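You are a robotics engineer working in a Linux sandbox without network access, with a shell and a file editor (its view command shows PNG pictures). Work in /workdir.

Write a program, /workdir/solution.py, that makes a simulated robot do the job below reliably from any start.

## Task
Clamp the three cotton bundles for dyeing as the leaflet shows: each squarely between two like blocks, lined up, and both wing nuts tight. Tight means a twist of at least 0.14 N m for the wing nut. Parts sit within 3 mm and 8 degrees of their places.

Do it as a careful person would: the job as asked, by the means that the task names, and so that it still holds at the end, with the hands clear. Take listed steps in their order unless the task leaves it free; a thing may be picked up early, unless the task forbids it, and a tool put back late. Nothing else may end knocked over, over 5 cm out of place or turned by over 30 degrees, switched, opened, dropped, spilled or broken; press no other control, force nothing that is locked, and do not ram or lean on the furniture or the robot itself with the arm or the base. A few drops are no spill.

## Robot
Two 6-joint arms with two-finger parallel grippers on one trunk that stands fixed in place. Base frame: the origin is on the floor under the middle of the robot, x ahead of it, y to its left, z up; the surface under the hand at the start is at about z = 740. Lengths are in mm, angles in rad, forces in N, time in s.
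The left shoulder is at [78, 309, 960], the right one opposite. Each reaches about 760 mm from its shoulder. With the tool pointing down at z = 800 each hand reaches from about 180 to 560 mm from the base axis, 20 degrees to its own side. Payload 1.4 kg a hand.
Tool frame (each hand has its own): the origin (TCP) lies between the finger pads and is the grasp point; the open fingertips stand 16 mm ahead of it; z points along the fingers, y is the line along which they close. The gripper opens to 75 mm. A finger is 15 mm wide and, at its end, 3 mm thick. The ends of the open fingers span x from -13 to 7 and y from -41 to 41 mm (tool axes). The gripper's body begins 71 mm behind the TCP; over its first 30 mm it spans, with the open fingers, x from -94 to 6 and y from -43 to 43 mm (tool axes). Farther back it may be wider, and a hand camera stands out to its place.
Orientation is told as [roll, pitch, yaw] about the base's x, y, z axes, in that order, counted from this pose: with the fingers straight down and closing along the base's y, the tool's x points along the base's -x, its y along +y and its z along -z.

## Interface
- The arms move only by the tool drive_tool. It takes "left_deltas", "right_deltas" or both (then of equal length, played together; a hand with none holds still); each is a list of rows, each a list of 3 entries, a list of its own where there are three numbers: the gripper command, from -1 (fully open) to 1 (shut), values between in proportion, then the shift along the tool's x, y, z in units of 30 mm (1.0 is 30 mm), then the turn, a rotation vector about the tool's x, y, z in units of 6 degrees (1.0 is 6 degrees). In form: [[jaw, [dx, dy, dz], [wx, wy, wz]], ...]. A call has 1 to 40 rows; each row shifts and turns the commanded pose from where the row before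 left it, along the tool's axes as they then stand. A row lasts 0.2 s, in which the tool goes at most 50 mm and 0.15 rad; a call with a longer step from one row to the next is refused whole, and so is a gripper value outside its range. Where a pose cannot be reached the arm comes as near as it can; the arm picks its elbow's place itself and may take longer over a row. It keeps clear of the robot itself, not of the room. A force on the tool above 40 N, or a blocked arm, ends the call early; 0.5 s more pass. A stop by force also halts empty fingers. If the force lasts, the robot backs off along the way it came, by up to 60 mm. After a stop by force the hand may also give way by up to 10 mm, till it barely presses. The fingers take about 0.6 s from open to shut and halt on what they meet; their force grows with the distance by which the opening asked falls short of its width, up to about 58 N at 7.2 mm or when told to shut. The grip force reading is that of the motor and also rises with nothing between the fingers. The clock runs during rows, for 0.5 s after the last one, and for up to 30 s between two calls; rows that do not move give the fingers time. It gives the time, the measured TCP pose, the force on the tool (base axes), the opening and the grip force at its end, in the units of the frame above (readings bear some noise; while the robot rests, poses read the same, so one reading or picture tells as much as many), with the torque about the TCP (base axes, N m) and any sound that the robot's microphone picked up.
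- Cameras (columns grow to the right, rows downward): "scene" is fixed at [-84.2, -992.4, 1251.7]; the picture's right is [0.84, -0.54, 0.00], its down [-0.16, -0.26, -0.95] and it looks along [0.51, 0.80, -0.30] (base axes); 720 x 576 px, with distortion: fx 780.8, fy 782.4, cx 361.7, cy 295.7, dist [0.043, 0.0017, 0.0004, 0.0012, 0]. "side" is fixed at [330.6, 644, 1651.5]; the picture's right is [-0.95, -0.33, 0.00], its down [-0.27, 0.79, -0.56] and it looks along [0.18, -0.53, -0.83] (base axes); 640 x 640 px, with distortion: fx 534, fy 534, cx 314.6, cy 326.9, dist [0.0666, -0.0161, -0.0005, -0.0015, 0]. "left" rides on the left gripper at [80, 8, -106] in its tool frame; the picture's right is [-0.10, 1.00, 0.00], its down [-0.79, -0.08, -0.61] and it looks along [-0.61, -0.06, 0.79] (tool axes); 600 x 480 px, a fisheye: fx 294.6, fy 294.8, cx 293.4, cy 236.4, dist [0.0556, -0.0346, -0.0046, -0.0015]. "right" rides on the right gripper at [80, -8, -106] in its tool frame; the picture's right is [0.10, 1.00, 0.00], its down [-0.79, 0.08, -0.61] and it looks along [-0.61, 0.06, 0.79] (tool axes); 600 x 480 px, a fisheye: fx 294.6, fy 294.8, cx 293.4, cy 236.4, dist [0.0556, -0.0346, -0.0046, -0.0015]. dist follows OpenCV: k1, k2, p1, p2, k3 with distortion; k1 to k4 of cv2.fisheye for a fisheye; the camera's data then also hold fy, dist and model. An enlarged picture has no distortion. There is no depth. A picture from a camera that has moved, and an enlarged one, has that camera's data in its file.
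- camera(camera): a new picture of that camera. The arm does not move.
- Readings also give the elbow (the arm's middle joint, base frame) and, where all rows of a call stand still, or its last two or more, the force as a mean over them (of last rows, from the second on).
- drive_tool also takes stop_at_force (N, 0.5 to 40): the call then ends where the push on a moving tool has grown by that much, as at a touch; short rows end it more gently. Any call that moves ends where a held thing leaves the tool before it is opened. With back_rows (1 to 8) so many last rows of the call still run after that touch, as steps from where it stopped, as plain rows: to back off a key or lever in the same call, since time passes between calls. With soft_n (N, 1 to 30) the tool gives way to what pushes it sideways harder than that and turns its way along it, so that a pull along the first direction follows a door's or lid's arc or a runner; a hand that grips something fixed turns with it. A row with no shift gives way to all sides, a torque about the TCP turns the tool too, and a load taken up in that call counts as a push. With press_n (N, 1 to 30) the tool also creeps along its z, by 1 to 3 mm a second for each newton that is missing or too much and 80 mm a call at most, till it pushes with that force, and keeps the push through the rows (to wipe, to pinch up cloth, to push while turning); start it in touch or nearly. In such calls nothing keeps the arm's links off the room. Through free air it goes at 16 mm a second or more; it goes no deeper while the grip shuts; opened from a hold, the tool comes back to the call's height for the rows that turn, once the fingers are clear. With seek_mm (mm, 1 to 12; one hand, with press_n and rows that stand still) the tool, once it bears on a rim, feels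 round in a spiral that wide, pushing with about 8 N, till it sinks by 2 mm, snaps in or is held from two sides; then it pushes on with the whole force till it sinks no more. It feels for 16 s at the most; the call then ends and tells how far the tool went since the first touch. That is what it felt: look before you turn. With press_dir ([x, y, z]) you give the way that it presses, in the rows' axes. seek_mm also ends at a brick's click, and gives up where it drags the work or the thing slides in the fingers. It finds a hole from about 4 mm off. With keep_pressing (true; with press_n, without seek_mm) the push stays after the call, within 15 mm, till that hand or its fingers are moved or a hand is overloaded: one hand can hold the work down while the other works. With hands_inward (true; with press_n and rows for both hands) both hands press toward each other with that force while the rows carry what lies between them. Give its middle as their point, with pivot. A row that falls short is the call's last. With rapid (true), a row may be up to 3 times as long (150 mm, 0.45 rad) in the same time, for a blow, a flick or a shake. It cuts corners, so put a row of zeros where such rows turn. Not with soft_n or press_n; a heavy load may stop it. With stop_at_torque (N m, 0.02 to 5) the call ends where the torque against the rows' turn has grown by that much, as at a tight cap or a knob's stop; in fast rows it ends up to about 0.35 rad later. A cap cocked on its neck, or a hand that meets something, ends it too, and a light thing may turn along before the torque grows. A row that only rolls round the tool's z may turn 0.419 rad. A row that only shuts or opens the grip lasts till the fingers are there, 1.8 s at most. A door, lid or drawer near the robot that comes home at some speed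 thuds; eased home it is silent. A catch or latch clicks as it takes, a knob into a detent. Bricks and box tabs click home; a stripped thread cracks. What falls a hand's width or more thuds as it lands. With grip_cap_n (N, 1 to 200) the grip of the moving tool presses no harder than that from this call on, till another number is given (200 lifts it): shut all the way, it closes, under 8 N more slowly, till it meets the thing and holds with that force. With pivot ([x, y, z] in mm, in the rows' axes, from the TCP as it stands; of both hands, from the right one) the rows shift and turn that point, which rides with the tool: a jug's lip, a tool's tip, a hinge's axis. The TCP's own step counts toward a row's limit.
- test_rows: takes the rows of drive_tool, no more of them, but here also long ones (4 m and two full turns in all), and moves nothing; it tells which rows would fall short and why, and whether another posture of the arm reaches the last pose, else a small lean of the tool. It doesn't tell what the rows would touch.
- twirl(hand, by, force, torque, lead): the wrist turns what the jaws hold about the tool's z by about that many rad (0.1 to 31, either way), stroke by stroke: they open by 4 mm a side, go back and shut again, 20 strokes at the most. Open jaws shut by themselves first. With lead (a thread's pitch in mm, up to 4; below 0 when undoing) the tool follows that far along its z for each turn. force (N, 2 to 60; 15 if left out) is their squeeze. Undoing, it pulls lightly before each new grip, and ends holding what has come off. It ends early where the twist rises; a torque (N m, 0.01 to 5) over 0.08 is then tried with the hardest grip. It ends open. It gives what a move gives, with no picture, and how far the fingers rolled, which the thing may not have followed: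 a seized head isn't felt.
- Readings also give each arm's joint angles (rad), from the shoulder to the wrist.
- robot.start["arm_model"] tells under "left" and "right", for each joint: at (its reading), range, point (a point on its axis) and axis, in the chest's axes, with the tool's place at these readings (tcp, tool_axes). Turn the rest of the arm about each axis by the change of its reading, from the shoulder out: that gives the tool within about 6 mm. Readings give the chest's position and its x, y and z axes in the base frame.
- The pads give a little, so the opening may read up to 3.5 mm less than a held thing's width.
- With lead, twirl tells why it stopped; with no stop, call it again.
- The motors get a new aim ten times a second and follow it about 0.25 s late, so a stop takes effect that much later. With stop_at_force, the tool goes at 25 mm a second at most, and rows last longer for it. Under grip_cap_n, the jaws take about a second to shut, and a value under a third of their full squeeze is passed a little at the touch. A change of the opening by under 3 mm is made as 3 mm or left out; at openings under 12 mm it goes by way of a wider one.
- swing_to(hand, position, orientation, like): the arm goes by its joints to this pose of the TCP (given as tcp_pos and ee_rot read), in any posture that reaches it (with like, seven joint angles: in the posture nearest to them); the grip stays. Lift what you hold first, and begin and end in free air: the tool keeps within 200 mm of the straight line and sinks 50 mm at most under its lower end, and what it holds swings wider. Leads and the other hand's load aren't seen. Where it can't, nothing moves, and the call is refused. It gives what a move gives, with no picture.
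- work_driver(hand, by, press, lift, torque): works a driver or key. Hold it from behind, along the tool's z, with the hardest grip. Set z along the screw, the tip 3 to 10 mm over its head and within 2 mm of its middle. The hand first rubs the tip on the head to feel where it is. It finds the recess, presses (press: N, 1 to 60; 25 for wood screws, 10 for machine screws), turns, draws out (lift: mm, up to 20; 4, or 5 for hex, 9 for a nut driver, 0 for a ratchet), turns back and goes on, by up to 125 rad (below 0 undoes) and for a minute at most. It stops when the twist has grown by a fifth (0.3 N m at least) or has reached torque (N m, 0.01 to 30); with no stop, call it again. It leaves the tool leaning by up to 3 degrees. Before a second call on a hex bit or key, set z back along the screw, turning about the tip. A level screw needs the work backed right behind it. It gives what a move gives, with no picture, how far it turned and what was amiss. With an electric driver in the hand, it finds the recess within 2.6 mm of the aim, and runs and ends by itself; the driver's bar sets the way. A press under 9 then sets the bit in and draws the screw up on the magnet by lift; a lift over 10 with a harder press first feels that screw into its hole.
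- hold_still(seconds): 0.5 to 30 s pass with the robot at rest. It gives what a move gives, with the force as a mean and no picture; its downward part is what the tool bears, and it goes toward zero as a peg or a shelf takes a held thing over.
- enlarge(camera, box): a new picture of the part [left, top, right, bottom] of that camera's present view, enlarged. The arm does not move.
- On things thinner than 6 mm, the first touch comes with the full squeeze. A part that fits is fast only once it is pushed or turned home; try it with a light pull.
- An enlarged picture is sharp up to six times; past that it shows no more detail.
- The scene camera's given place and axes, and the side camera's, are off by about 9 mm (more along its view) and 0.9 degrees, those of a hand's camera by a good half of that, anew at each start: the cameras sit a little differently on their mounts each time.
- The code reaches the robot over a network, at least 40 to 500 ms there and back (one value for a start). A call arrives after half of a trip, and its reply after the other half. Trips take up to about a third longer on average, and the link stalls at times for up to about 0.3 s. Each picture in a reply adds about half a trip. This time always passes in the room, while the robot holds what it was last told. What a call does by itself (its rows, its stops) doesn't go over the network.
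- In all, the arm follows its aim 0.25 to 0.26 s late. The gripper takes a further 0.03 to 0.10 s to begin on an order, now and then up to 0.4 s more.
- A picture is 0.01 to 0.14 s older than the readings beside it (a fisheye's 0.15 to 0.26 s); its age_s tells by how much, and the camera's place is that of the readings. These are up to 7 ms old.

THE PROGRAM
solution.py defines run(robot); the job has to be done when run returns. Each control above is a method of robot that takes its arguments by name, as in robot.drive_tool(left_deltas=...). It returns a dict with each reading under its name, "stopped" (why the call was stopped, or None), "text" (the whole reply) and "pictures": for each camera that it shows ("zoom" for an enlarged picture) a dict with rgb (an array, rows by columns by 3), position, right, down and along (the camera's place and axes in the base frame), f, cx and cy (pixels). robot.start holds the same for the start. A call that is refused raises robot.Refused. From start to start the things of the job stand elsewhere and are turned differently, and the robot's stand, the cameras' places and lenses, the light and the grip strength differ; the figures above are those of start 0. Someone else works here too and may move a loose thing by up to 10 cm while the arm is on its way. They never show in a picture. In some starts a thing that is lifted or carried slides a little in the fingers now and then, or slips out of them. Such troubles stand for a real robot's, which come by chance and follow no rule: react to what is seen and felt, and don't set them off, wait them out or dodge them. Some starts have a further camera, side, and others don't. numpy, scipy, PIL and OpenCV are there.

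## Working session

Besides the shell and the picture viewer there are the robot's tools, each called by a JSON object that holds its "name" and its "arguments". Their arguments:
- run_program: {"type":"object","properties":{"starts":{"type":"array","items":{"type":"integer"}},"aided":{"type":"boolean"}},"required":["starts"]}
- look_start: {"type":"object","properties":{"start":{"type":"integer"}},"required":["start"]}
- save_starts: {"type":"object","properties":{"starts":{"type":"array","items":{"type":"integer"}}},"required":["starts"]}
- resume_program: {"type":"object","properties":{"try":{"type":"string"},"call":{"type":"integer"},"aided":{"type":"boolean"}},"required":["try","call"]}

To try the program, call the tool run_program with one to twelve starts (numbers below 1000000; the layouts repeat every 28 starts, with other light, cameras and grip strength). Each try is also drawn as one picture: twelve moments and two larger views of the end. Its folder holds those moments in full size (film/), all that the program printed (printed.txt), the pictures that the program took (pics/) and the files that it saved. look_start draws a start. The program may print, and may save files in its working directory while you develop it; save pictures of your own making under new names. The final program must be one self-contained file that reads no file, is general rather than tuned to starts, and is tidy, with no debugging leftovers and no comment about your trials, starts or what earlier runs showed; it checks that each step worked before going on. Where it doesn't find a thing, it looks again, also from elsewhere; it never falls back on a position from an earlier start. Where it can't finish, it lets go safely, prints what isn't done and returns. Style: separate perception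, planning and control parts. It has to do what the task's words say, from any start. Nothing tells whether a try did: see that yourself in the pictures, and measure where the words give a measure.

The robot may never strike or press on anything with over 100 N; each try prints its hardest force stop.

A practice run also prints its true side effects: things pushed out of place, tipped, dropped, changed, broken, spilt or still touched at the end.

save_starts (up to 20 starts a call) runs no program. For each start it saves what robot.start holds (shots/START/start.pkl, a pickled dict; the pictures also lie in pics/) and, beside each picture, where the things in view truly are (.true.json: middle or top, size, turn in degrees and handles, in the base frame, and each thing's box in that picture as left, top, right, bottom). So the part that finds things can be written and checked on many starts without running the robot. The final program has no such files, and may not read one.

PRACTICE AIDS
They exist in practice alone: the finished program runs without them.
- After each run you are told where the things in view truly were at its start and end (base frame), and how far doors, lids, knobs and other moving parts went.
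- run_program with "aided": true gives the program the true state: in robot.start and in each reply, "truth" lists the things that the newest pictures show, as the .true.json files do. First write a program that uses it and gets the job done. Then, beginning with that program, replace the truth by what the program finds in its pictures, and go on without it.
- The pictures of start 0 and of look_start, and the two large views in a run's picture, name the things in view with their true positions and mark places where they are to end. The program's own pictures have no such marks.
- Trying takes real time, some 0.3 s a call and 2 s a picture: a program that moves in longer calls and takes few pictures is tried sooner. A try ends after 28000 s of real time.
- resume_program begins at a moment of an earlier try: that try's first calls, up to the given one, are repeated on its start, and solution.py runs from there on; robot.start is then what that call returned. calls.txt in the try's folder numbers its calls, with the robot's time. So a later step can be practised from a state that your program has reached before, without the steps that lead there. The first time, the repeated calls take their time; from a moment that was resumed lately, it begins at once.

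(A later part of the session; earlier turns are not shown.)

```bash
cd /workdir/dev && cat p5_plan.py p6_control.py
```

```text
# ======================================================================================
# Planning
# ======================================================================================

@dataclass
class Grip:
    """How a kind of part is held."""
    width: float
    force: float
    tip_height: float                    # of the fingertips over the part's underside
    yaw: float = 0.0                     # of the tool in the part's frame
    across: float = 0.0                  # from the part's origin to the middle between the jaws
    pitch: float = 14 * DEG              # the one that suits best

    @property
    def opening(self):
        return min(WIDEST_OPENING, round(self.width + 22))

    @property
    def release(self):
        return round(self.width + 11)


GRIPS = {'round': Grip(38, 30, 7.0), 'square': Grip(33.6, 30, 7.0), 'triangle': Grip(37.5, 30, 7.0, across=6.25),
         'bundle': Grip(52, 15, 4.5), 'bar': Grip(40, 55, 3.0, pitch=3 * DEG), 'nut': Grip(36, 25, 6.0, yaw=math.pi / 2)}
STUD_GRIP = Grip(6, 55, 50)
PITCHES = np.array([14, 3, 24, -8, 33, 41, 46]) * DEG
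FINE_PITCHES = PITCHES[:4]
PAD_MIDDLE, FINGERTIP = (-1.0, 0.0, 11.0), [(6.5, 0.0, 16.0), (-6.5, 0.0, 16.0)]
LOOK_HEIGHT = 45.0
EASY_REACH = 490.0
IMPOSSIBLE = 100.0


def grasp_pose(grip, pitch, flip=0.0):
    """The tool's pose in the frame of a part that it grips."""
    tool = tool_pose((0, 0, 0), 0.0, pitch)
    tool[:3, 3] = -apply(tool, PAD_MIDDLE)[0], 0, grip.tip_height - apply(tool, FINGERTIP)[:, 2].min()
    return shift(y=grip.across) @ turn(z=grip.yaw + flip) @ tool


def tool_yaw(tool):
    return math.atan2(-tool[0, 1], tool[1, 1])


def gap(shape, place, part, floor=0.0):
    """About the least distance, up to 40 mm, from a shape at a pose to what of a part rises above the floor."""
    bodies = [body for body in part.shape.bodies if part.position[2] + body.vertices[:, 2].max() > floor]
    points = apply(inverse(part.pose) @ place, shape.points)
    points = points[(points[:, 2] < part.shape.height + 40) & (np.hypot(*points[:, :2].T) < part.shape.radius + 60)]
    if not len(points) or not bodies:
        return 40.0
    edges = apply(inverse(place) @ part.pose, np.vstack([body.points for body in bodies]))
    return float(min(*(body.distance(points).min() for body in bodies), shape.distance(edges).min(), 40.0))


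@dataclass
class Move:
    """An arm that takes a part by a grasp, and the pose to which it is to bring the part."""
    cost: float
    arm: Arm
    grasp: np.ndarray
    goal: np.ndarray


def easiest(moves):
    return min((move for move in moves if move.cost < IMPOSSIBLE), key=lambda move: move.cost, default=None)


class Planner:
    """Chooses arms, grasps, places and paths from what the scene knows."""

    def __init__(self, scene):
        self.scene = scene

    def clearance(self, shape, place, *ignored, floor=0.0):
        return min((gap(shape, place, part, floor) for part in self.scene.standing(*ignored)), default=40.0)

    # ---------------------------------------------------------------- paths

    @staticmethod
    def within_reach(arm, tool):
        """The pose, drawn in or raised forward as far as the elbow and the wrist need it."""
        for _ in range(40):
            elbow, wrist = arm.joints(arm.reading_for(tool, rounds=1))[2:4]
            azimuth = arm.polar(tool[:3, 3])[0]
            if elbow < JOINT_RANGES[2, 0] - 0.03:
                tool = shift(*-4 * heading(azimuth)) @ tool
            elif wrist > JOINT_RANGES[3, 1]:
                tool = pose(rotation(1.5 * DEG * heading(azimuth - math.pi / 2)) @ tool[:3, :3], tool[:3, 3])
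            else:
                break
        return tool

    def sweep(self, arm, start, end):
        """Poses from start to end, round the arm's root and the way that the wrist can turn."""
        def unfold(tool):
            azimuth, radius = arm.polar(tool[:3, 3])
            yaw = azimuth + wrap(tool_yaw(tool) - azimuth)
            return np.array([azimuth, radius, tool[2, 3], yaw]), turn(z=-yaw) @ pose(tool[:3, :3])

        (first, first_lean), (last, last_lean) = unfold(start), unfold(end)
        count = 1 + int(max(length(end[:3, 3] - start[:3, 3]) / 30, abs(last[3] - first[3]) / 0.25))
        poses = []
        for share in np.linspace(0, 1, count + 1):
            azimuth, radius, z, yaw = first + (last - first) * share
            tool = level_pose(*arm.point(azimuth, radius, z), yaw) @ blend(first_lean, last_lean, share)
            poses.append(self.within_reach(arm, tool))
        return poses

    def route(self, arm, goal):
        """Up, across and down to the goal, no higher than is needed to pass well clear of things."""
        start = arm.pose
        bodies = [(gripper_shape(5 * math.ceil(arm.opening / 5)), np.eye(4))]
        bodies += [(part.shape, part.local.value) for part in self.scene.parts if part.holder is arm]
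        for height in TABLE_Z + np.array([40, 65, 90, 115, 135, 160]):
            path = self.sweep(arm, *(shift(z=max(0, height - tool[2, 3])) @ tool for tool in (start, goal)))
            if all(self.clearance(shape, tool @ local) > 14 for tool in path for shape, local in bodies) \
                    and not any(map(arm.meets_body, path)):
                break
        return path

    # ---------------------------------------------------------------- grasps

    def strain(self, arm, tool, opening, *ignored):
        """How awkward it is to work at this pose of the tool; at least IMPOSSIBLE where it cannot be done."""
        slack = min(arm.slack(tool), arm.slack(shift(z=30) @ tool) + 0.02)
        gripper = gripper_shape(opening)
        heights = apply(tool, gripper.corners)[:, 2]
        if slack < 0 or heights[gripper.corners[:, 2] < -20].min() < TABLE_Z + 7 or arm.meets_body(tool):
            return IMPOSSIBLE * (2 + abs(slack))
        clearance = self.clearance(gripper, tool, *ignored, floor=heights.min() - 1.0)
        if clearance < 2.5:
            return IMPOSSIBLE + 2.5 - clearance
        return 4 * max(0.0, 0.2 - slack) + max(0.0, 1 - clearance / 12) + 0.15 * abs(arm.joints(tool)[5])

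    def best_turn(self, arm, part, place, grasp, opening=None):
        """The least strain of holding the part at a place by this grasp, and the place turned to suit."""
        opening = opening or GRIPS[part.shape.name].release
        turned = [place @ like for like in part.shape.likenesses()]
        return min(((self.strain(arm, each @ grasp, opening, part), each) for each in turned),
                   key=lambda option: option[0])

    def pickups(self, part, pitches, offsets=(0,)):
        """For each arm and way to hold the part: its cost, the arm and the grasp."""
        grip = GRIPS[part.shape.name]
        flips = (0.0, math.pi) if grip.across else (0.0,)
        for arm, pitch, flip, offset in itertools.product(self.scene.arms, pitches, flips, offsets):
            if arm.polar(part.position)[1] < 720 + abs(offset):
                grasp = shift(offset) @ grasp_pose(grip, pitch, flip)
                strain, turned = self.best_turn(arm, part, part.pose, grasp, grip.opening)
                if strain < IMPOSSIBLE:
                    cost = strain + 2.5 * abs(pitch - grip.pitch) + abs(offset) / 60
                    yield cost, arm, inverse(part.pose) @ turned @ grasp

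    def direct(self, part, goal):
        """The easiest way to take the part to the goal in one go, or None."""
        return easiest(Move(cost + self.best_turn(arm, part, goal, grasp)[0], arm, grasp, goal) for cost, arm, grasp
                       in self.pickups(part, FINE_PITCHES, (0, -30, 30) if part.shape is BAR else (0,)))

    def free_spots(self, part, kept_free=()):
        """Points on the table with room for the part, each with how much room there is."""
        grid = np.array([(x, y, TABLE_Z + 5) for x in range(240, 620, 20) for y in range(-640, 660, 20)], float)
        room = np.array([self.scene.room_on_table(point) for point in grid]) - 12
        for shape, place in [(other.shape, other.pose) for other in self.scene.standing(part)] + list(kept_free):
            room = np.minimum(room, shape.solids[0].distance(apply(inverse(place), grid)))
        room -= part.shape.radius
        return zip(grid[room > 12] - (0, 0, 5), room[room > 12])

    def relay(self, part, receiver, kept_free=()):
        """A move that sets the part down on the table where the receiving arm gets at it well, or None."""
        pickups = sorted(self.pickups(part, PITCHES), key=lambda pickup: pickup[0])
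        spots, moves = list(self.free_spots(part, kept_free)), []
        for arm in {pickup[1] for pickup in pickups}:
            def awkwardness(spot):
                point, room = spot
                return (max(0, abs(receiver.polar(point)[1] - 370) - 80) / 25 + max(0, arm.polar(point)[1] - 480) / 80
                        + max(0, 50 - room) / 15 + length(point - part.position) / 400)

            for spot in sorted(spots, key=awkwardness)[:8]:
                azimuths = [each.polar(spot[0])[0] for each in (arm, receiver)]
                goal = level_pose(*spot[0], np.mean(azimuths) - GRIPS[part.shape.name].yaw)
                moves += [Move(cost + awkwardness(spot) + self.best_turn(arm, part, goal, grasp)[0], arm, grasp, goal)
                          for cost, _, grasp in [pickup for pickup in pickups if pickup[1] is arm][:4]]
        return easiest(moves)

    # ---------------------------------------------------------------- the base

    @staticmethod
    def stretch(arm, base_pose):
        """By how much the studs lie outside the ring in which the arm works at ease."""
        radii = [arm.polar(apply(base_pose, (x, 0, 0)))[1] for x in (*STUDS, 0)]
        return max(max(radii) - EASY_REACH, 260 - min(radii))

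    def builder(self):
        """The arm that reaches the base best."""
        return min(self.scene.arms, key=lambda arm: self.stretch(arm, self.scene.base.pose))

    def base_move(self):
        """Where to slide the base so that one arm reaches both studs: the path, and the parts in its way."""
        base, best = self.scene.base, (math.inf, None, [])
        steps = range(-200, 201, 20)
        goals = [level_pose(*base.position + (x, y, 0), yaw_of(base.pose) + yaw * DEG)
                 for x in steps for y in steps for yaw in (0, -12, 12, -25, 25, -40, 40)]
        options = []
        for goal in goals:
            stretch = min(self.stretch(arm, goal) for arm in self.scene.arms)
            if stretch < -8:
                ends = apply(goal, [(x, 0, 0) for x in STUDS]) - apply(base.pose, [(x, 0, 0) for x in STUDS])
                twist = abs(wrap(yaw_of(goal) - yaw_of(base.pose)))
                options.append((np.linalg.norm(ends, axis=1).mean() + 100 * twist + 2 * max(0, stretch + 25), goal))
        for cost, goal in sorted(options, key=lambda option: option[0]):
            if cost > best[0]:
                break
            if min(self.scene.room_on_table(corner) for corner in apply(goal, BASE.solids[0].vertices)) < 15:
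                continue
            path = [blend(base.pose, goal, share) for share in np.linspace(0, 1, 6)[1:]]
            gaps = {part: [BASE.solids[0].distance(apply(inverse(place) @ part.pose, part.shape.corners)).min()
                           for place in path] for part in self.scene.standing(base) if part.holder is None}
            in_way = [part for part in gaps if min(gaps[part]) < 10 or gaps[part][-1] < 22]
            cost += sum(1000 if part.shape is BAR else 90 for part in in_way)
            best = min(best, (cost, path, in_way), key=lambda option: option[0])
        return best[1:]

    def stud_grasp(self, path):
        """The easiest arm and grasp by which to slide the base along the path, or None."""
        base, moves = self.scene.base, []
        for arm, x, pitch, yaw in itertools.product(self.scene.arms, STUDS, PITCHES[:5], np.arange(0, 360, 20) * DEG):
            grasp = shift(x) @ turn(z=yaw) @ grasp_pose(STUD_GRIP, pitch)
            cost = sum(self.strain(arm, place @ grasp, 40, base) for place in (base.pose, path[-1]))
            travel = length((path[-1] @ grasp - base.pose @ grasp)[:3, 3])
            moves.append(Move(cost + abs(pitch) - travel / 30, arm, grasp, path[-1]))
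        return easiest(moves)


# ======================================================================================
# Control
# ======================================================================================

FAST, SLOW, CREEP = 36.0, 12.0, 4.0      # millimetres in a row
ROW_TURN = 0.13
MOST_ROWS = 40


class Trouble(Exception):
    """A step went wrong, and has to be planned anew."""


def rows_between(start, end, jaw, speed):
    """The rows of a straight move between two readings."""
    twist = twist_between(start, end)
    count = max(1, math.ceil(max(length(twist[:3]) / speed, length(twist[3:]) / ROW_TURN)))
    return [[jaw, (rotation(-twist[3:] * k / count) @ twist[:3] / count / 30).tolist(),
             (twist[3:] / count / (6 * DEG)).tolist()] for k in range(count)]


class Hand:
    """Moves an arm's tool to true poses, and works its gripper."""

    def __init__(self, robot, planner, arm):
        self.robot, self.planner, self.arm = robot, planner, arm
        self.jaw = -1.0
        self.reply = robot.start

    def _still(self, count):
        return [[self.jaw, [0, 0, 0], [0, 0, 0]]] * count

    def _send(self, rows, **options):
        """Play the rows; tells whether they ran to their end."""
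        for first in range(0, len(rows), MOST_ROWS):
            self.reply = self.robot.drive_tool(**{self.arm.name + '_deltas': rows[first:first + MOST_ROWS]}, **options)
            self.arm.note(self.reply)
            if self.reply['stopped']:
                return False
        return True

    def drive(self, *legs, speed=FAST, rest=2, **options):
        """Go along each leg, a list of poses, with a pause between one leg and the next."""
        rows, at = [], self.arm.read
        for leg in legs:
            for tool in leg:
                read = self.arm.reading_for(tool)
                rows += rows_between(at, read, self.jaw, speed)
                at = read
            rows += self._still(1)
        if not self._send(rows + self._still(rest - 1), **options):
            raise Trouble(self.reply['stopped'])
        if length((self.arm.read - at)[:3, 3]) > 15:
            raise Trouble('the arm did not get there')

    def _run_up(self, goal):
        """A pose from which the joints come to the goal always the same way, which takes up their play."""
        sideways = heading(self.arm.polar(goal[:3, 3])[0] + math.pi / 2)
        return pose(rotation((0, 0, 1 * DEG)) @ goal[:3, :3], goal[:3, 3] + 4 * sideways + (0, 0, 6))

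    def travel(self, goal):
        """Go to a pose in free air, over the top of whatever stands between."""
        goal = self.planner.within_reach(self.arm, goal)
        run_up = self._run_up(goal)
        step = twist_between(self.arm.pose, goal)
        near = length((goal - self.arm.pose)[:2, 3]) < 12 and length(step[3:]) < 0.2
        route = [] if near else self.planner.route(self.arm, run_up)
        self.drive(*[leg for leg in (route[:1], route[1:], [run_up], [goal]) if leg])

    def rise(self, height, speed=SLOW):
        self.drive([self.planner.within_reach(self.arm, shift(z=height) @ self.arm.pose)], speed=speed)

    def set_opening(self, opening):
        """The fingers go to this opening during the next move."""
        self.jaw = 1 - 2 * opening / WIDEST_OPENING

    def open(self, opening):
        self.set_opening(opening)
        self._send(self._still(3))

    def close(self, force):
        """Shut the fingers with this force; gives the width of what they hold."""
        self.jaw = 1.0
        self._send(self._still(6), grip_cap_n=force)
        return self.arm.opening

    def parked(self):
        azimuth, radius = self.arm.polar(self.arm.pose[:3, 3])
        return azimuth * self.arm.side > 0 and self.arm.pose[2, 3] > TABLE_Z + 150

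    def park(self):
        azimuth = 25 * DEG * self.arm.side
        self.travel(tool_pose(self.arm.point(azimuth, 280, 940), azimuth, PITCHES[0]))
```

```bash
cd /workdir/dev && cat p7_job.py; cat build.py tail.py lib.py lg.sh fitview.py t_plan.py
```

```text
# ======================================================================================
# The job
# ======================================================================================

# Poses for looking over the table: azimuth to the arm's own side, radius, height, pitch.
LOOKOUTS = [(-22, 340, 930, 15), (-22, 460, 910, 15), (15, 400, 930, 15), (-45, 400, 900, 15),
            (0, 270, 900, 8), (35, 330, 900, 15), (0, 500, 880, 22)]
TRIES = 4
JUST_SET = spread(1.5, 1.5, 2.5, 2.5)
JOGGED = spread(0.7, 0.1, 0.05, 0.3)


class Unfinished(Exception):
    """The job cannot be brought to its end."""


@dataclass
class Slot:
    """A place on the base, and the part that has been brought there."""
    label: str
    shape: Shape
    place: np.ndarray
    part: Part = None


def leaflet_slots():
    """The places in the order in which the leaflet fills them."""
    def blocks(label, z):
        return [Slot(f'{label} {shape.name} block', shape, shift(*POCKETS[shape.name], z)) for shape in BLOCKS]

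    bundles = [Slot(f'bundle on the {name} block', BUNDLE, shift(x, 0, POCKET_FLOOR + 16))
               for name, (x, _) in POCKETS.items()]
    bar = Slot('bar', BAR, shift(z=POCKET_FLOOR + 52))
    return blocks('lower', POCKET_FLOOR) + bundles + blocks('upper', POCKET_FLOOR + 36) + [bar]


class Job:
    def __init__(self, robot):
        self.scene = Scene(robot)
        self.base = self.scene.base
        self.planner = Planner(self.scene)
        self.hands = {arm: Hand(robot, self.planner, arm) for arm in self.scene.arms}
        self.slots = leaflet_slots()
        self.taken_from = None

    def hand_for(self, arm):
        """This arm's hand, once the other one is out of its way."""
        for other, hand in self.hands.items():
            if other is not arm and not hand.parked():
                hand.park()
        return self.hands[arm]

    # ---------------------------------------------------------------- looking

    def look_from(self, arm, azimuth, radius, z, pitch):
        hand = self.hand_for(arm)
        azimuth *= DEG * arm.side
        hand.set_opening(WIDEST_OPENING)
        hand.travel(tool_pose(arm.point(azimuth, radius, z), azimuth, pitch * DEG))
        if not arm.calibrated:
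            self.scene.calibrate_camera(arm)
        self.scene.scan(arm)

    def search(self):
        """Look from one place after another until every part is found."""
        for lookout, arm in itertools.product(LOOKOUTS, self.scene.arms):
            if all(part.found for part in self.scene.parts):
                return
            self.look_from(arm, *lookout)

    def survey(self):
        for arm in self.scene.arms:
            self.scene.calibrate_camera(arm)
            self.scene.scan(arm)
        for arm, lookout in itertools.product(self.scene.arms, LOOKOUTS[:3]):
            self.look_from(arm, *lookout)
        self.search()
        for arm in self.scene.arms:
            arm.errors.loosen(0.2 * ARM_ERRORS)

    def inspect(self, arm, part):
        """Measure a part that the hand stands over."""
        part.local.loosen(NUDGED if part.holder is None else JUST_SET)
        seen = part in self.scene.scan(arm)
        if part.found and (part.holder is not None or part.shape is NUT):
            seen = self.scene.measure_closely(arm, part)
        if not seen:
            part.put(None, part.pose, ON_TABLE)
            part.found = False
            raise Trouble(f'the {part.shape.name} is not where it was')

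    def check_hold(self, arm, part):
        """Measure how the part sits in the fingers."""
        if not self.scene.measure_closely(arm, part):
            part.local.loosen(2 * IN_FINGERS)
            if not self.scene.measure(self.scene.wide_view(arm), part):
                raise Trouble(f'the {part.shape.name} is not seen in the hand')

    # ---------------------------------------------------------------- taking and setting down

    def stand_over(self, hand, part, grasp):
        """Bring the tool by sight to above a pose that is given in the part's frame; gives that pose."""
        planned = part.pose
        tool = planned @ grasp
        for _ in range(3):
            hand.travel(shift(z=LOOK_HEIGHT) @ tool)
            self.inspect(hand.arm, part)
            aimed, tool = tool, part.shape.turned_like(part.pose, planned) @ grasp
            change = twist_between(aimed, tool)
            if length(change[:3]) > 30 or length(change[3:]) > 0.3:
                break
            if length(change[:3]) < 2.5:
                return tool
        raise Trouble(f'the {part.shape.name} has moved')

    def take(self, part, move):
        hand, grip = self.hand_for(move.arm), GRIPS[part.shape.name]
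        hand.set_opening(grip.opening)
        tool = self.stand_over(hand, part, move.grasp)
        if self.planner.clearance(gripper_shape(grip.opening), tool, part) < 0.5:
            raise Trouble(f'no room to take the {part.shape.name}')
        hand.drive([tool], speed=SLOW)
        if abs(hand.close(grip.force) - grip.width + 1) > 5:
            raise Trouble(f'the fingers missed the {part.shape.name}')
        self.taken_from = part.holder, part.pose
        part.put(hand.arm, part.pose, spread(1.5, 0.5, 1.5, 2))
        hand.rise(LOOK_HEIGHT)

    def let_go(self, hand, part, holder):
        part.put(holder, part.pose, JUST_SET)
        hand.open(GRIPS[part.shape.name].release)
        hand.rise(LOOK_HEIGHT)

    def set_down(self, part, goal):
        """Set a held part on the table."""
        hand = self.hands[part.holder]
        goal = self.planner.best_turn(hand.arm, part, goal, inverse(part.local.value))[1]
        hand.travel(shift(z=LOOK_HEIGHT) @ goal @ inverse(part.local.value))
        self.scene.scan(hand.arm)
        hand.drive([goal @ inverse(part.local.value)], speed=SLOW)
        self.let_go(hand, part, None)
        part.put(None, flat_on_table(part.pose), NUDGED)

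    def relay(self, part, receiver, kept_free=()):
        move = self.planner.relay(part, receiver, kept_free)
        if move is None:
            raise Trouble(f'no way to move the {part.shape.name}')
        self.take(part, move)
        self.set_down(part, move.goal)

    # ---------------------------------------------------------------- the base

    def slide_base(self, path):
        move = self.planner.stud_grasp(path)
        if move is None:
            raise Trouble('no stud is within reach')
        hand = self.hand_for(move.arm)
        hand.set_opening(40)
        hand.drive([self.stand_over(hand, self.base, move.grasp)], speed=SLOW)
        if not 2 < hand.close(STUD_GRIP.force) < 9:
            raise Trouble('the fingers missed the stud')
        hand.drive([place @ move.grasp for place in path], speed=SLOW)
        self.base.put(None, path[-1], spread(8, 0.3, 0.3, 8))
        hand.open(40)
        hand.rise(LOOK_HEIGHT + 20)
        self.inspect(hand.arm, self.base)

    def position_base(self):
        """One step toward having the base where an arm reaches all of it; tells whether it is there."""
        if self.planner.stretch(self.planner.builder(), self.base.pose) <= 0:
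            return True
        path, in_way = self.planner.base_move()
        if in_way:
            arm = min(self.scene.arms, key=lambda arm: self.planner.stretch(arm, path[-1]))
            self.relay(in_way[0], arm, [(BASE, place) for place in path])
        elif path:
            self.slide_base(path)
        return path is None

    # ---------------------------------------------------------------- stacking

    def sight(self, arm, part):
        """Measure both the held part and the base."""
        self.base.local.loosen(JOGGED)
        part.local.loosen(0.3 * IN_FINGERS)
        seen = self.base in self.scene.scan(arm)
        self.check_hold(arm, part)
        return seen

    def line_up(self, hand, part, place, within):
        """Bring the held part by sight to a place in the base's frame."""
        for _ in range(4):
            hand.travel(self.base.pose @ place @ inverse(part.local.value))
            if not self.sight(hand.arm, part) and within > 2:
                raise Trouble('the base is not where it was')
            miss = twist_between(self.base.pose @ place, part.pose)
            log('  line_up', _fmt(miss))
            if length(miss[:2]) < within and abs(miss[5]) * part.shape.radius < within:
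                return

    def insert(self, part, slot):
        hand = self.hands[part.holder]
        goal = self.planner.best_turn(hand.arm, part, self.base.pose @ slot.place, inverse(part.local.value))[1]
        place = inverse(self.base.pose) @ goal
        self.line_up(hand, part, shift(z=35) @ place, 6)
        self.line_up(hand, part, shift(z=10) @ place, 0.5)
        hand.drive([self.base.pose @ shift(z=-0.5) @ place @ inverse(part.local.value)], speed=CREEP)
        log('  down', _fmt(twist_between(self.base.pose @ place, part.pose)))
        self.let_go(hand, part, self.base)
        self.inspect(hand.arm, part)

    def fit_bar(self, part, slot):
        hand = self.hands[part.holder]
        goal = self.planner.best_turn(hand.arm, part, self.base.pose @ slot.place, inverse(part.local.value))[1]
        place = inverse(self.base.pose) @ goal
        above = shift(z=STUD_TOP + 4 - place[2, 3]) @ place
        forward = math.copysign(1, -part.local.value[0, 0])
        inward = math.copysign(1, apply(inverse(goal), hand.arm.root)[1])
        self.line_up(hand, part, above @ shift(-110 * forward, 60 * inward, 20), 10)
        self.line_up(hand, part, above @ shift(0, 45 * inward, 0), 3)
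        self.line_up(hand, part, above, 0.6)
        for depth in (7, 13):
            hand.drive([self.base.pose @ shift(z=-depth) @ above @ inverse(part.local.value)], speed=CREEP)
            self.sight(hand.arm, part)
            log('  down', _fmt(twist_between(self.base.pose @ shift(z=-depth) @ above, part.pose)))
        ends = apply(inverse(self.base.pose) @ part.pose, [(x, 0, 0) for x in STUDS])
        if ends[:, 2].max() > STUD_TOP - 4:
            raise Trouble('the bar rests on a stud')
        hand.drive([self.base.pose @ shift(z=-0.5) @ place @ inverse(part.local.value)], speed=CREEP)
        self.let_go(hand, part, self.base)
        self.inspect(hand.arm, part)

    def sits(self, part, slot):
        miss = twist_between(slot.shape.turned_like(slot.place, part.local.value), part.local.value)
        log('  sits', slot.label, _fmt(miss))
        return length(miss[:2]) < 2.0 and abs(miss[2]) < 2.5 and length(miss[3:5]) < 3.5 * DEG and abs(miss[5]) < 4 * DEG

    def fill(self, slot):
        """One step toward having a part in the slot; tells whether it is there."""
        used = [other.part for other in self.slots if other is not slot]
        parts = [part for part in self.scene.standing(*used) if part.shape is slot.shape]
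        parts = [part for part in parts if part.holder is self.base] or parts
        if not parts:
            raise Trouble(f'no {slot.shape.name} is found')
        moves = [(self.planner.direct(part, self.base.pose @ slot.place), part) for part in parts]
        moves = [(move, part) for move, part in moves if move]
        if not moves:
            part = min(parts, key=lambda part: min(arm.polar(part.position)[1] for arm in self.scene.arms))
            self.relay(part, self.planner.builder())
            return False
        move, part = min(moves, key=lambda option: option[0].cost)
        self.take(part, move)
        self.check_hold(move.arm, part)
        (self.fit_bar if part.shape is BAR else self.insert)(part, slot)
        slot.part = part if self.sits(part, slot) else None
        return slot.part is not None

    # ---------------------------------------------------------------- the whole

    def recover(self):
        """Empty the hands, take them clear of things, and find what is missing."""
        for arm, hand in self.hands.items():
            for part in self.scene.parts:
                if part.holder is arm and abs(arm.opening - GRIPS[part.shape.name].width) < 6:
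                    self.set_down(part, flat_on_table(self.taken_from[1]))
                elif part.holder is arm:
                    part.put(None, flat_on_table(part.pose), ON_TABLE)
                    part.found = False
            if hand.jaw > 0.99:
                hand.open(min(WIDEST_OPENING, arm.opening + 14))
            if arm.pose[2, 3] < TABLE_Z + 130 and not all(part.found for part in self.scene.parts):
                hand.rise(TABLE_Z + 140 - arm.pose[2, 3], FAST)
                self.scene.scan(arm)
        self.search()

    def persist(self, label, step, *arguments):
        """Repeat a step until it tells that it is done."""
        troubled = False
        for _ in range(TRIES):
            try:
                if troubled:
                    self.recover()
                troubled = False
                if step(*arguments):
                    return
            except Trouble:
                troubled = True
        raise Unfinished(label)

    def run(self):
        self.survey()
        self.persist('the base is out of reach', self.position_base)
        for slot in self.slots:
            self.persist(slot.label, self.fill, slot)


def run(robot):
    Job(robot).run()
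"""build.py [final] [main=FILE] [resume=STATE.pkl]"""
import glob,sys,base64,os
d=os.path.dirname(os.path.abspath(__file__)); a=dict((x.split('=')+[1])[:2] for x in sys.argv[1:])
s=''.join(open(f).read() for f in sorted(glob.glob(d+'/p[0-9]_*.py')))
import re
s=re.sub(r'\n{4,}','\n\n\n',s)
if 'final' not in a:
    s+=open(d+'/tail.py').read()
    if 'resume' in a: s+='RESUME = %r\n'%base64.b64encode(open(a['resume'],'rb').read()).decode()
    if 'main' in a: s+=open(a['main']).read()+'\nMAIN = main\n'
compile(s,'solution.py','exec'); open(d+'/../solution.py','w').write(s); print(len(s.split('\n')),'lines')


# ---------------------------------------------------------------- development only
import pickle as _pickle, time as _time, traceback as _tb
np.set_printoptions(precision=1, suppress=True, linewidth=200)
_LOG = open('log.txt', 'w'); _FITS = []; _ST = dict(call=0, truth=None, t=0)
def log(*a): print('[%d %.0fs]' % (_ST['call'], _ST['t']), *a, file=_LOG, flush=True)
def _fmt(t): return '(%.1f %.1f %.1f|%.1f %.1f %.1f)' % (*t[:3], *(t[3:] / DEG))
def _abs(p): return '(%.1f %.1f %.1f yaw %.1f tilt %.1f)' % (*p[:3, 3], yaw_of(p) / DEG, tilt_of(p) / DEG)
class _Proxy:
    def __init__(s, robot): s._r = robot; s.start = robot.start; s.Refused = robot.Refused
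    def __getattr__(s, name):
        def call(**k):
            _ST['call'] += 1
            try: r = getattr(s._r, name)(**k)
            except Exception as e: log('REFUSED', name, e); raise
            if r.get('truth'): _ST['truth'] = r['truth']
            if 'time' in r: _ST['t'] = r['time']
            if name not in ('camera', 'enlarge'):
                h = 'left' if 'left_deltas' in k or k.get('hand') == 'left' else 'right'
                o = {a: b for a, b in k.items() if 'deltas' not in a}
                log(name, h, len(k.get(h + '_deltas', [])), o or '', r.get(h + '_tcp_pos'), 'F', r.get(h + '_mean force') or r.get(h + '_force'), 'T', r.get(h + '_wrist_torque'), 'w', r.get(h + '_grip_width'), r.get(h + '_gripper_force'), r['stopped'] or '',
                    *[l for l in r['text'].split('\n') if (':' not in l[:26] and 'joints allow' not in l) or 'sound' in l.lower() or 'heard' in l.lower()][:3])
            return r
        return call
def _true(part):
    T = _ST['truth']
    if not T: return None
    if isinstance(T, dict): T = T['things']
    c = [t for t in T if part.shape.name in t['name'].split()]
    if not c: return None
    t = min(c, key=lambda t: length(np.array(t['centre'][:2]) - part.position[:2]))
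    z = t['foot_top_z'][0] if not t.get('tilt') or part.shape is BASE else t['centre'][2] - part.shape.height / 2
    return level_pose(*t['centre'][:2], z, t['yaw'] * DEG), t.get('tilt', 0)
def _err(job, part):
    t = _true(part)
    if t is None: return ''
    d = part.position - t[0][:3, 3]; out = 'err %s %.1f' % (d, wrap(yaw_of(part.pose) - yaw_of(t[0]), part.shape.symmetry) / DEG)
    b = _true(job.base)
    if b is not None and part is not job.base and part.holder is not None:
        a = inverse(job.base.pose) @ part.pose; c = inverse(b[0]) @ t[0]
        out = 'onbase est %s true %s %s' % (_abs(a), _abs(c), t[1])
    return out
_match = match
def match(view, shape, expected, doubt):
    fit = _match(view, shape, expected, doubt)
    nm = lambda s: s.name if s.name != 'finger' else round(np.abs(s.corners[:, 1]).min() * 2)
    _FITS.append(dict(call=getattr(view, 'call', 0), shape=nm(shape), expected=expected, doubt=doubt, screens=[(nm(s), p, m) for s, p, m in view.screens], place=fit.place, support=fit.support, shown=fit.shown))
    return fit
def _wrap(cls, name, after):
    f = getattr(cls, name)
    def g(self, *a, **k):
        r = f(self, *a, **k); after(self, r, *a); return r
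    setattr(cls, name, g)
_wrap(Scene, '_view', lambda s, v, *a: setattr(v, 'call', _ST['call']))
def _m(tag):
    def after(s, ok, view, part, *a):
        f = _FITS[-1]
        log(' ', tag, '#%d' % (len(_FITS) - 1), part.shape.name, s.parts.index(part), 'OK' if ok else 'FAIL', 'sup %.2f shown %.2f d %.0f' % (f['support'], f['shown'], length(f['place'][:3, 3])), _fmt(twist_between(f['expected'], f['place'])), _err(s, part) if ok else '')
    return after
_wrap(Scene, 'measure', _m('measure')); _wrap(Scene, '_adopt', _m('adopt'))
_wrap(Scene, 'calibrate_camera', lambda s, ok, arm: log('calibrate', arm.calibrated, '%.2f' % max(f['support'] for f in _FITS[-7:]), _fmt(twist_between(np.eye(4), arm.mount.value))))
def _state(job):
    s = job.scene; H = [None, s.base] + s.arms
    return dict(cov=s.estimate.covariance.copy(), values=[u.value for u in s.estimate.unknowns], parts=[(H.index(p.holder), p.found) for p in s.parts], table=s.table_outline,
                arms=[(a.read, a.lens, a.opening, job.hands[a].jaw) for a in s.arms], slots=[s.parts.index(x.part) if x.part else None for x in getattr(job, 'slots', [])],
                lenses={a.name: {k: v for k, v in job.scene.robot.start['pictures'][a.name].items() if k != 'rgb'} for a in s.arms}, call=_ST['call'])
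def _restore(job, st):
    s = job.scene; H = [None, s.base] + s.arms
    s.estimate.covariance[:] = st['cov']; s.table_outline = st['table']
    for u, v in zip(s.estimate.unknowns, st['values']): u.value = v
    for p, (h, f) in zip(s.parts, st['parts']): p.holder, p.found = H[h], f
    for a, (r, l, o, j) in zip(s.arms, st['arms']): a.read, a.lens, a.opening, job.hands[a].jaw = r, l, o, j
    for x, i in zip(getattr(job, 'slots', []), st['slots']): x.part = None if i is None else s.parts[i]
def checkpoint(job, tag):
    _pickle.dump(_state(job), open('state_%04d.pkl' % _ST['call'], 'wb')); log('CHECKPOINT', tag)
def report(job):
    for a in job.scene.arms: log(a.name, 'errors', a.errors.value[:12] / DEG, a.errors.value[12:])
    for i, p in enumerate(job.scene.parts): log(i, p.shape.name, _abs(p.pose) if p.found else 'MISSING')
def _trace(name):
    if not hasattr(Job, name): return
    f = getattr(Job, name)
    def g(self, *a, **k):
        d = lambda x: '%s%d' % (x.shape.name, self.scene.parts.index(x)) if isinstance(x, Part) else getattr(x, 'label', None) or (x.arm.name if hasattr(x, 'arm') else '')
        if name in CHECKPOINTS: checkpoint(self, name + ' ' + ' '.join(map(d, a)))
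        else: log('>', name, *map(d, a))
        try: return f(self, *a, **k)
        except Trouble as e: log('TROUBLE in', name, e); raise
    setattr(Job, name, g)
CHECKPOINTS = ['fill', 'position_base', 'screw_down', 'tighten', 'rake']
for _n in CHECKPOINTS + ['survey', 'take', 'set_down', 'recover', 'relay', 'slide_base', 'insert', 'start_nut', 'fit_bar']: _trace(_n)
RESUME = None; MAIN = None
def run(robot):
    px = _Proxy(robot); t0 = _time.process_time()
    if RESUME:
        st = _pickle.loads(__import__('base64').b64decode(RESUME)); _ST['call'] = st['call']
        px.start = dict(robot.start, pictures={k: dict(v, rgb=np.zeros((480, 600, 3))) for k, v in st['lenses'].items()})
    job = Job(px)
    if RESUME: _restore(job, st)
    try: MAIN(job) if MAIN else job.run()
    except Exception: log(_tb.format_exc()); print(_tb.format_exc().strip().split("\n")[-1])
    report(job); checkpoint(job, 'end'); _pickle.dump(_FITS, open('fits.pkl', 'wb'))
    print('calls', _ST['call'], 'sim', _ST['t'], 'cpu %.0f' % (_time.process_time() - t0), 'missing', [p.shape.name for p in job.scene.parts if not p.found])
import glob,os,pickle,sys
_d=os.path.dirname(os.path.abspath(__file__))
for _f in sorted(glob.glob(_d+'/p[0-9]_*.py')): exec(compile(open(_f).read(),_f,'exec'))
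from mont import mont
sys.path.insert(0,'/workdir')
np.set_printoptions(precision=2,suppress=True,linewidth=200)
def overlay(view,items,S=2,crop=None):
    im=cv2.resize(view.rgb.astype(np.uint8),None,fx=S,fy=S,interpolation=cv2.INTER_CUBIC); allp=[]
    for shape,place in items:
        e=project_edges(view,shape,place); allp.append(e.uv)
        for p,o in zip(e.uv,e.outline): cv2.circle(im,tuple(int(round(x*16)) for x in (p+.5)*S-.5),14,(255,0,255) if o else (0,255,0),-1,cv2.LINE_AA,4)
    if crop and len(np.vstack(allp)):
        p=np.vstack(allp)*S; c=(p.min(0)+p.max(0))/2; r=(p.max(0)-p.min(0)).max()/2+crop
        im=cv2.getRectSubPix(im,(int(2*r),int(2*r)),tuple(c))
    return im
def true_pose(t): return level_pose(t['centre'][0],t['centre'][1],t['foot_top_z'][0],t['yaw']*DEG)
def reading_pose(r,h): return pose(Rotation.from_euler('xyz',r[h+'_ee_rot']).as_matrix()@FINGERS_DOWN,r[h+'_tcp_pos'])
def restored(run,call):
    from layouts import start
    run=run if '/' in run else glob.glob(f'/workdir/runs/{run}*')[0]
    fs=sorted(glob.glob(run+'/state_*.pkl')); f=[x for x in fs if int(x[-8:-4])<=call][-1]; st=pickle.load(open(f,'rb'))
    class R: pass
    r=R(); r.start=start(int(run.split('start')[-1])%28); job=Job(r)
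    t=open(_d+'/tail.py').read(); exec(t[t.index('def _restore'):t.index('def checkpoint')],globals()); _restore(job,st); return job
#!/bin/bash
# lg.sh RUN [from] [to] : short log
f=$(ls -d /workdir/runs/$1* | head -1)/log.txt
awk -v a=${2:-0} -v b=${3:-99999} '/^\[/{n=substr($1,2)+0} n>=a&&n<=b' $f | grep -E "${4:-CHECKPOINT|TROUBLE|> |line_up|down|sits|FAIL|REFUSED|Error|stop|reach}" | cut -c1-${5:-170}
"""fitview.py RUNFOLDER fit numbers... [refit] -> m.png (magenta/green: fit; yellow: expected)"""
from lib import *
import json
from PIL import Image
SH={s.name:s for s in BLOCKS+[BUNDLE,BAR,BASE,NUT,PALM]}
sh=lambda n: SH[n] if isinstance(n,str) else finger_shape(n)
def picture(run,call):
    calls=[int(l.split()[0]) for l in open(run+'/calls.txt') if l.split()[-1] in('camera','enlarge')]
    fs=sorted((f for f in glob.glob(run+'/pics/*.png') if not os.path.basename(f).startswith('000')),key=lambda f:int(os.path.basename(f).split('_')[0]))
    f=fs[calls.index(call)-len(calls)]; j=json.load(open(f[:-3]+'json')); j['rgb']=np.array(Image.open(f).convert('RGB')); return j
def load(run,f):
    v=View(picture(run,f['call'])); v.screens=[(sh(n),p,m) for n,p,m in f['screens']]; return v
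def folder(x): return x if '/' in x else glob.glob(f'/workdir/runs/{x}*')[0]
if __name__=='__main__':
    run=folder(sys.argv[1]); F=pickle.load(open(run+'/fits.pkl','rb')); ims=[]; A=sys.argv[2:]
    for i in [int(x) for x in A if x.isdigit()]:
        f=F[i]; v=load(run,f); s=sh(f['shape']); place,sup=f['place'],f['support']
        if 'refit' in A: fit=match(v,s,f['expected'],f['doubt']); place,sup=fit.place,fit.support
        e=project_edges(v,s,place); ext=np.ptp(e.uv,axis=0).max() if len(e.uv) else 600; S=int(np.clip(450/ext,1,8))
        im=overlay(v,[(s,place)] if 'bare' not in A else [],S=S,crop=None if 'full' in A or 'bare' in A else 60); im=cv2.resize(im,(600,int(600*im.shape[0]/im.shape[1])))
        cv2.putText(im,'#%d c%d %s %.2f'%(i,f['call'],f['shape'],sup),(4,22),0,.7,(255,0,0),2); ims.append(im)
    mont(ims,cols=min(3,len(ims)),w=600 if len(ims)<7 else 480)
from lib import *
from layouts import truth,start
import time
class R: pass
def make(s):
    r=R(); r.start=start(s); sc=Scene(r); T=truth(s); P=[]
    for t in T:
        n=t['name']; k=[k for k in('round','square','triangle','bundle','bar','base','nut') if k in n]
        if not k: continue
        p=[p for p in sc.parts if p.shape.name==k[0] and not p.found][0]; p.put(None,true_pose(t),NUDGED); p.found=True
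    # table outline from the start pictures
    for a in sc.arms:
        v=View(r.start['pictures'][a.name]); v.arm=a; sc._note_table(v)
    pts=np.array([p.position[:2] for p in sc.parts if p.found],np.float32)
    sc.table_outline=cv2.convexHull(np.vstack([sc.table_outline,pts+[40,0]]).astype(np.float32))[:,0]
    return sc,[t for t in T if 'leaflet' in t['name']]
if __name__=='__main__':
  for s in map(int,sys.argv[1:]) if sys.argv[1:] else range(28):
    t0=time.time(); sc,lf=make(s); pl=Planner(sc); b=sc.base; out=[s,'miss',[p.shape.name for p in sc.parts if not p.found],'edge',int(sc.table_outline[:,0].min())]
    a=pl.builder(); st=pl.stretch(a,b.pose); out+=['stretch',int(st)]
    if st>0:
        path,way=pl.base_move()
        if path is None: print(*out,'NO BASE MOVE'); continue
        m=pl.stud_grasp(path); out+=['->',(path[-1]-b.pose)[:2,3].astype(int),int(wrap(yaw_of(path[-1])-yaw_of(b.pose))/DEG),[p.shape.name for p in way],m and m.arm.name]
        for p in way:
            m=pl.relay(p,min(sc.arms,key=lambda a:pl.stretch(a,path[-1])),[(BASE,q) for q in path])
            if m: p.put(None,m.goal,NUDGED)
            else: out+=['STUCK']
        b.put(None,path[-1],NUDGED); a=pl.builder()
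    out+=[a.name,'|']
    for p in sc.parts:
        if p is b or not p.found: continue
        g=b.pose@(shift(*POCKETS[p.shape.name],12) if p.shape in BLOCKS else shift(0,0,28) if p.shape is BUNDLE else shift(z=64) if p.shape is BAR else shift(130,0,87)); n=0
        while n<3 and not pl.direct(p,g):
            m=pl.relay(p,a) if p.shape is not BAR else None
            if not m: n=9; break
            p.put(None,m.goal,NUDGED); n+=1
        if n: out.append(f'{p.shape.name}:{n}'+(f'({min(x.polar(p.position)[1] for x in sc.arms):.0f})' if n>2 else ''))
        p.found=False
    print(*out,'%.0fs'%(time.time()-t0),flush=True)
```

View /workdir/start0/pics/000_scene.png

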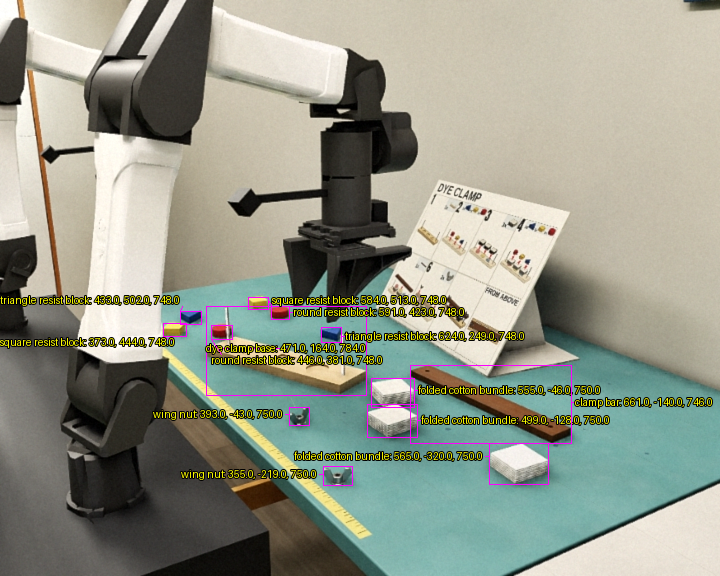

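```bash
cd /workdir/dev && export OMP_NUM_THREADS=1 OPENBLAS_NUM_THREADS=1; ls ../runs | tail -8; ./lg.sh 016_start21 259 300 . 190
```

```text
013_start9
014_start5
015_start21
015_start5
015_start9
016_start21
016_start5
016_start9
[259 457s]   measure #293 triangle 2 OK sup 0.88 shown 0.79 d 185 (-1.1 -1.4 0.7|1.2 -0.4 -0.3) onbase est (77.2 -3.8 48.1 yaw 119.6 tilt 1.2) true (80.8 -7.7 12.0 yaw -120.0 tilt 0.0) 0
[259 457s]   sits upper triangle block (-0.4 -1.2 0.1|1.0 -0.6 -0.4)
[259 457s] CHECKPOINT fill bar
[259 457s] > take bar9 left
[260 463s] drive_tool left 14  [526.5, 77.8, 807.2] F [0.0, 0.43, 0.66] T [-0.01, 0.02, 0.04] w 62.5 0.0 
[261 463s]   measure #294 bar 9 OK sup 0.92 shown 0.73 d 188 (0.6 -1.2 -1.4|0.2 -0.3 0.5) err [-7.2 -5.8 -0.3] -0.1
[261 463s]   measure #295 base 10 OK sup 0.85 shown 0.27 d 226 (0.9 0.1 -2.8|-0.1 -0.3 0.3) err [-8.3 -8.4  1.7] -0.1
[262 467s] drive_tool left 7  [525.8, 77.2, 757.6] F [-2.73, 1.62, 1.66] T [0.02, 0.04, -0.02] w 62.5 0.0 
[263 469s] drive_tool left 6 {'grip_cap_n': 55} [526.0, 76.9, 757.7] F [-0.09, 0.34, 1.1] T [-0.01, 0.07, -0.02] w 39.4 53.0 
[264 471s] drive_tool left 6  [524.4, 77.9, 799.2] F [0.39, -0.16, -1.56] T [0.01, 0.01, 0.0] w 39.4 53.1 
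[265 471s]   measure #296 bar 9 OK sup 0.79 shown 0.43 d 151 (-0.0 0.3 -0.6|-0.7 -0.4 -0.1) onbase est (153.0 137.3 40.2 yaw 170.9 tilt 2.5) true (155.1 135.4 40.0 yaw 170.0 tilt 0.0) 0
[265 471s] > fit_bar bar9 bar
[266 477s] drive_tool left 21  [290.2, 305.6, 868.7] F [0.19, 0.36, -0.41] T [0.03, 0.01, 0.0] w 39.4 52.8 
[267 477s]   measure #297 base 10 OK sup 0.86 shown 0.21 d 310 (-1.5 -0.5 1.3|0.4 -0.1 0.0) err [-8.5 -8.1  1.7] -0.1
[268 477s]   measure #298 bar 9 OK sup 0.86 shown 0.44 d 152 (-0.0 -0.1 -0.7|-0.4 -0.2 -0.0) onbase est (-109.2 -58.1 111.3 yaw 179.9 tilt 0.7) true (-109.4 -57.6 112.0 yaw 180.0 tilt 0.0) 3
[268 477s]   line_up (-0.8 -1.9 -0.2|-0.7 -0.0 -0.1)
[269 482s] drive_tool left 12  [319.1, 202.1, 849.9] F [0.61, 0.31, -0.3] T [0.0, -0.01, 0.01] w 39.3 52.4 
[271 482s]   measure #299 bar 9 OK sup 0.92 shown 0.44 d 152 (-0.0 -0.0 -0.4|-0.2 -0.3 -0.0) onbase est (0.7 -46.2 91.8 yaw 179.9 tilt 0.2) true (0.7 -46.7 93.0 yaw 180.0 tilt 0.0) 3
[271 482s] TROUBLE in fit_bar the base is not where it was
[271 482s] TROUBLE in fill the base is not where it was
[271 482s] > recover
[271 482s] > set_down bar9 
[272 487s] drive_tool left 17  [526.2, 79.3, 804.4] F [0.24, 0.0, -1.25] T [-0.03, 0.03, -0.01] w 39.2 52.1 
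[273 487s]   measure #300 base 10 OK sup 0.84 shown 0.28 d 225 (0.3 2.2 -1.3|-0.1 -0.0 0.2) err [-8.  -8.2  1.6] 0.2
[274 490s] drive_tool left 6  [527.3, 76.3, 760.7] F [-1.87, 0.84, 0.77] T [-0.02, -0.04, 0.01] w 39.2 52.2 
[275 491s] drive_tool left 3  [527.3, 76.4, 760.7] F [0.18, -0.12, 0.38] T [0.01, 0.02, 0.02] w 51.1 0.1 
[276 493s] drive_tool left 6  [526.7, 75.9, 803.5] F [1.35, -0.48, -0.48] T [0.02, 0.03, 0.01] w 51.1 0.0 
[276 493s] CHECKPOINT fill bar
[276 493s] > take bar9 left
[277 501s] drive_tool left 34  [520.2, 71.6, 806.8] F [-2.08, 0.77, 0.31] T [0.0, 0.01, 0.02] w 62.1 0.1 
[278 501s]   measure #301 bar 9 OK sup 0.96 shown 0.69 d 194 (-0.3 -1.3 -1.8|0.1 0.8 -0.1) err [-7.6 -8.5 -0.1] 0.7
[278 501s]   measure #302 base 10 OK sup 0.87 shown 0.33 d 314 (1.3 1.5 1.4|-0.4 0.4 -0.2) err [-7.9 -8.1  1.6] 0.2
[279 506s] drive_tool left 6  [521.6, 69.3, 759.4] F [-3.9, 1.57, 0.4] T [0.02, 0.05, -0.03] w 62.1 0.0 
[280 508s] drive_tool left 6 {'grip_cap_n': 55} [521.3, 68.6, 759.4] F [0.62, -0.16, 0.81] T [-0.03, -0.02, -0.04] w 39.2 53.1 
[281 510s] drive_tool left 6  [520.2, 69.5, 802.1] F [1.69, -0.72, -1.62] T [0.03, -0.03, 0.02] w 39.2 52.2 
[282 510s]   measure #303 bar 9 OK sup 0.98 shown 0.35 d 153 (0.1 0.4 -1.0|1.2 0.0 -0.0) onbase est (155.3 136.6 41.9 yaw 170.6 tilt 0.2) true (155.2 136.4 42.0 yaw 170.0 tilt 0.0) 0
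[282 510s] > fit_bar bar9 bar
[283 519s] drive_tool left 34  [289.2, 306.3, 869.4] F [0.19, 0.45, -0.05] T [0.04, -0.02, 0.02] w 39.0 51.0 
[284 519s]   measure #304 base 10 OK sup 0.92 shown 0.23 d 312 (-1.8 -1.4 0.6|0.3 -0.2 -0.3) err [-8.2 -7.7  1.6] 0.1
[285 519s]   measure #305 bar 9 OK sup 0.77 shown 0.32 d 152 (-0.1 1.5 0.3|-0.7 -4.0 0.9) onbase est (-109.2 -58.2 111.3 yaw 0.8 tilt 3.6) true (-110.7 -59.4 106.0 yaw 0.0 tilt 0.0) 0
[285 519s]   line_up (0.8 1.8 -0.2|-0.3 -3.5 0.8)
[286 523s] drive_tool left 12  [320.9, 201.3, 850.8] F [0.1, 0.11, 0.02] T [-0.01, -0.01, 0.0] w 39.0 51.8 
[288 523s]   measure #306 bar 9 OK sup 0.93 shown 0.37 d 156 (-0.3 -0.7 -3.6|3.5 3.2 -0.9) onbase est (0.5 -45.3 89.3 yaw -0.7 tilt 3.3) true (-0.1 -45.5 87.0 yaw -1.0 tilt 0.0) 3
[288 523s] TROUBLE in fit_bar the base is not where it was
[288 523s] TROUBLE in fill the base is not where it was
[288 523s] > recover
[288 523s] > set_down bar9 
[289 533s] drive_tool left 35  [519.6, 70.2, 807.5] F [-3.41, 1.68, -0.58] T [-0.01, -0.03, 0.01] w 39.0 51.5 
[290 533s]   measure #307 base 10 OK sup 0.86 shown 0.36 d 314 (2.1 1.3 0.5|-0.7 0.0 -0.1) err [-7.8 -8.2  1.6] 0.1
[291 535s] drive_tool left 6  [521.0, 69.7, 763.3] F [-2.79, 1.48, 3.89] T [-0.05, 0.03, 0.02] w 39.0 51.6 
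[292 537s] drive_tool left 3  [521.6, 69.2, 761.0] F [-1.03, 0.89, 0.6] T [-0.01, 0.0, -0.01] w 51.0 0.1 
[293 539s] drive_tool left 6  [521.0, 69.5, 803.7] F [0.62, -0.16, -0.61] T [0.01, -0.04, -0.03] w 51.0 0.1 
[293 539s] CHECKPOINT fill bar
[293 539s] > take bar9 left
[294 541s] drive_tool left 5  [521.1, 69.8, 807.0] F [-0.32, 0.09, 0.36] T [-0.03, -0.05, 0.02] w 62.0 0.1 
[295 541s]   measure #308 bar 9 OK sup 0.97 shown 0.69 d 195 (1.0 -1.2 -1.3|0.1 0.7 -0.3) err [-7.8 -7.7 -0.1] 0.3
[295 541s]   measure #309 base 10 OK sup 0.86 shown 0.31 d 316 (1.0 0.3 1.5|-0.3 0.3 -0.1) err [-8.  -8.3  1.6] 0.1
[296 545s] drive_tool left 6  [522.5, 69.6, 760.6] F [-1.09, 0.13, -0.2] T [-0.03, 0.03, 0.02] w 62.0 0.0 
[297 547s] drive_tool left 6 {'grip_cap_n': 55} [521.6, 69.8, 759.2] F [1.61, -0.59, 0.9] T [0.0, 0.01, -0.02] w 39.2 53.6 
[298 549s] drive_tool left 6  [520.2, 70.5, 802.1] F [1.48, -0.46, -1.75] T [0.01, -0.01, 0.04] w 39.2 53.1 
[299 549s]   measure #310 bar 9 OK sup 0.98 shown 0.34 d 153 (0.1 0.4 -0.9|1.2 0.1 0.1) onbase est (154.5 136.8 42.2 yaw 170.4 tilt 0.2) true (154.3 136.5 41.0 yaw 170.0 tilt 0.0) 0
[299 549s] > fit_bar bar9 bar
[300 557s] drive_tool left 34  [291.0, 306.0, 870.6] F [-0.27, 0.09, -0.1] T [-0.03, -0.05, 0.02] w 39.2 52.6 
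```

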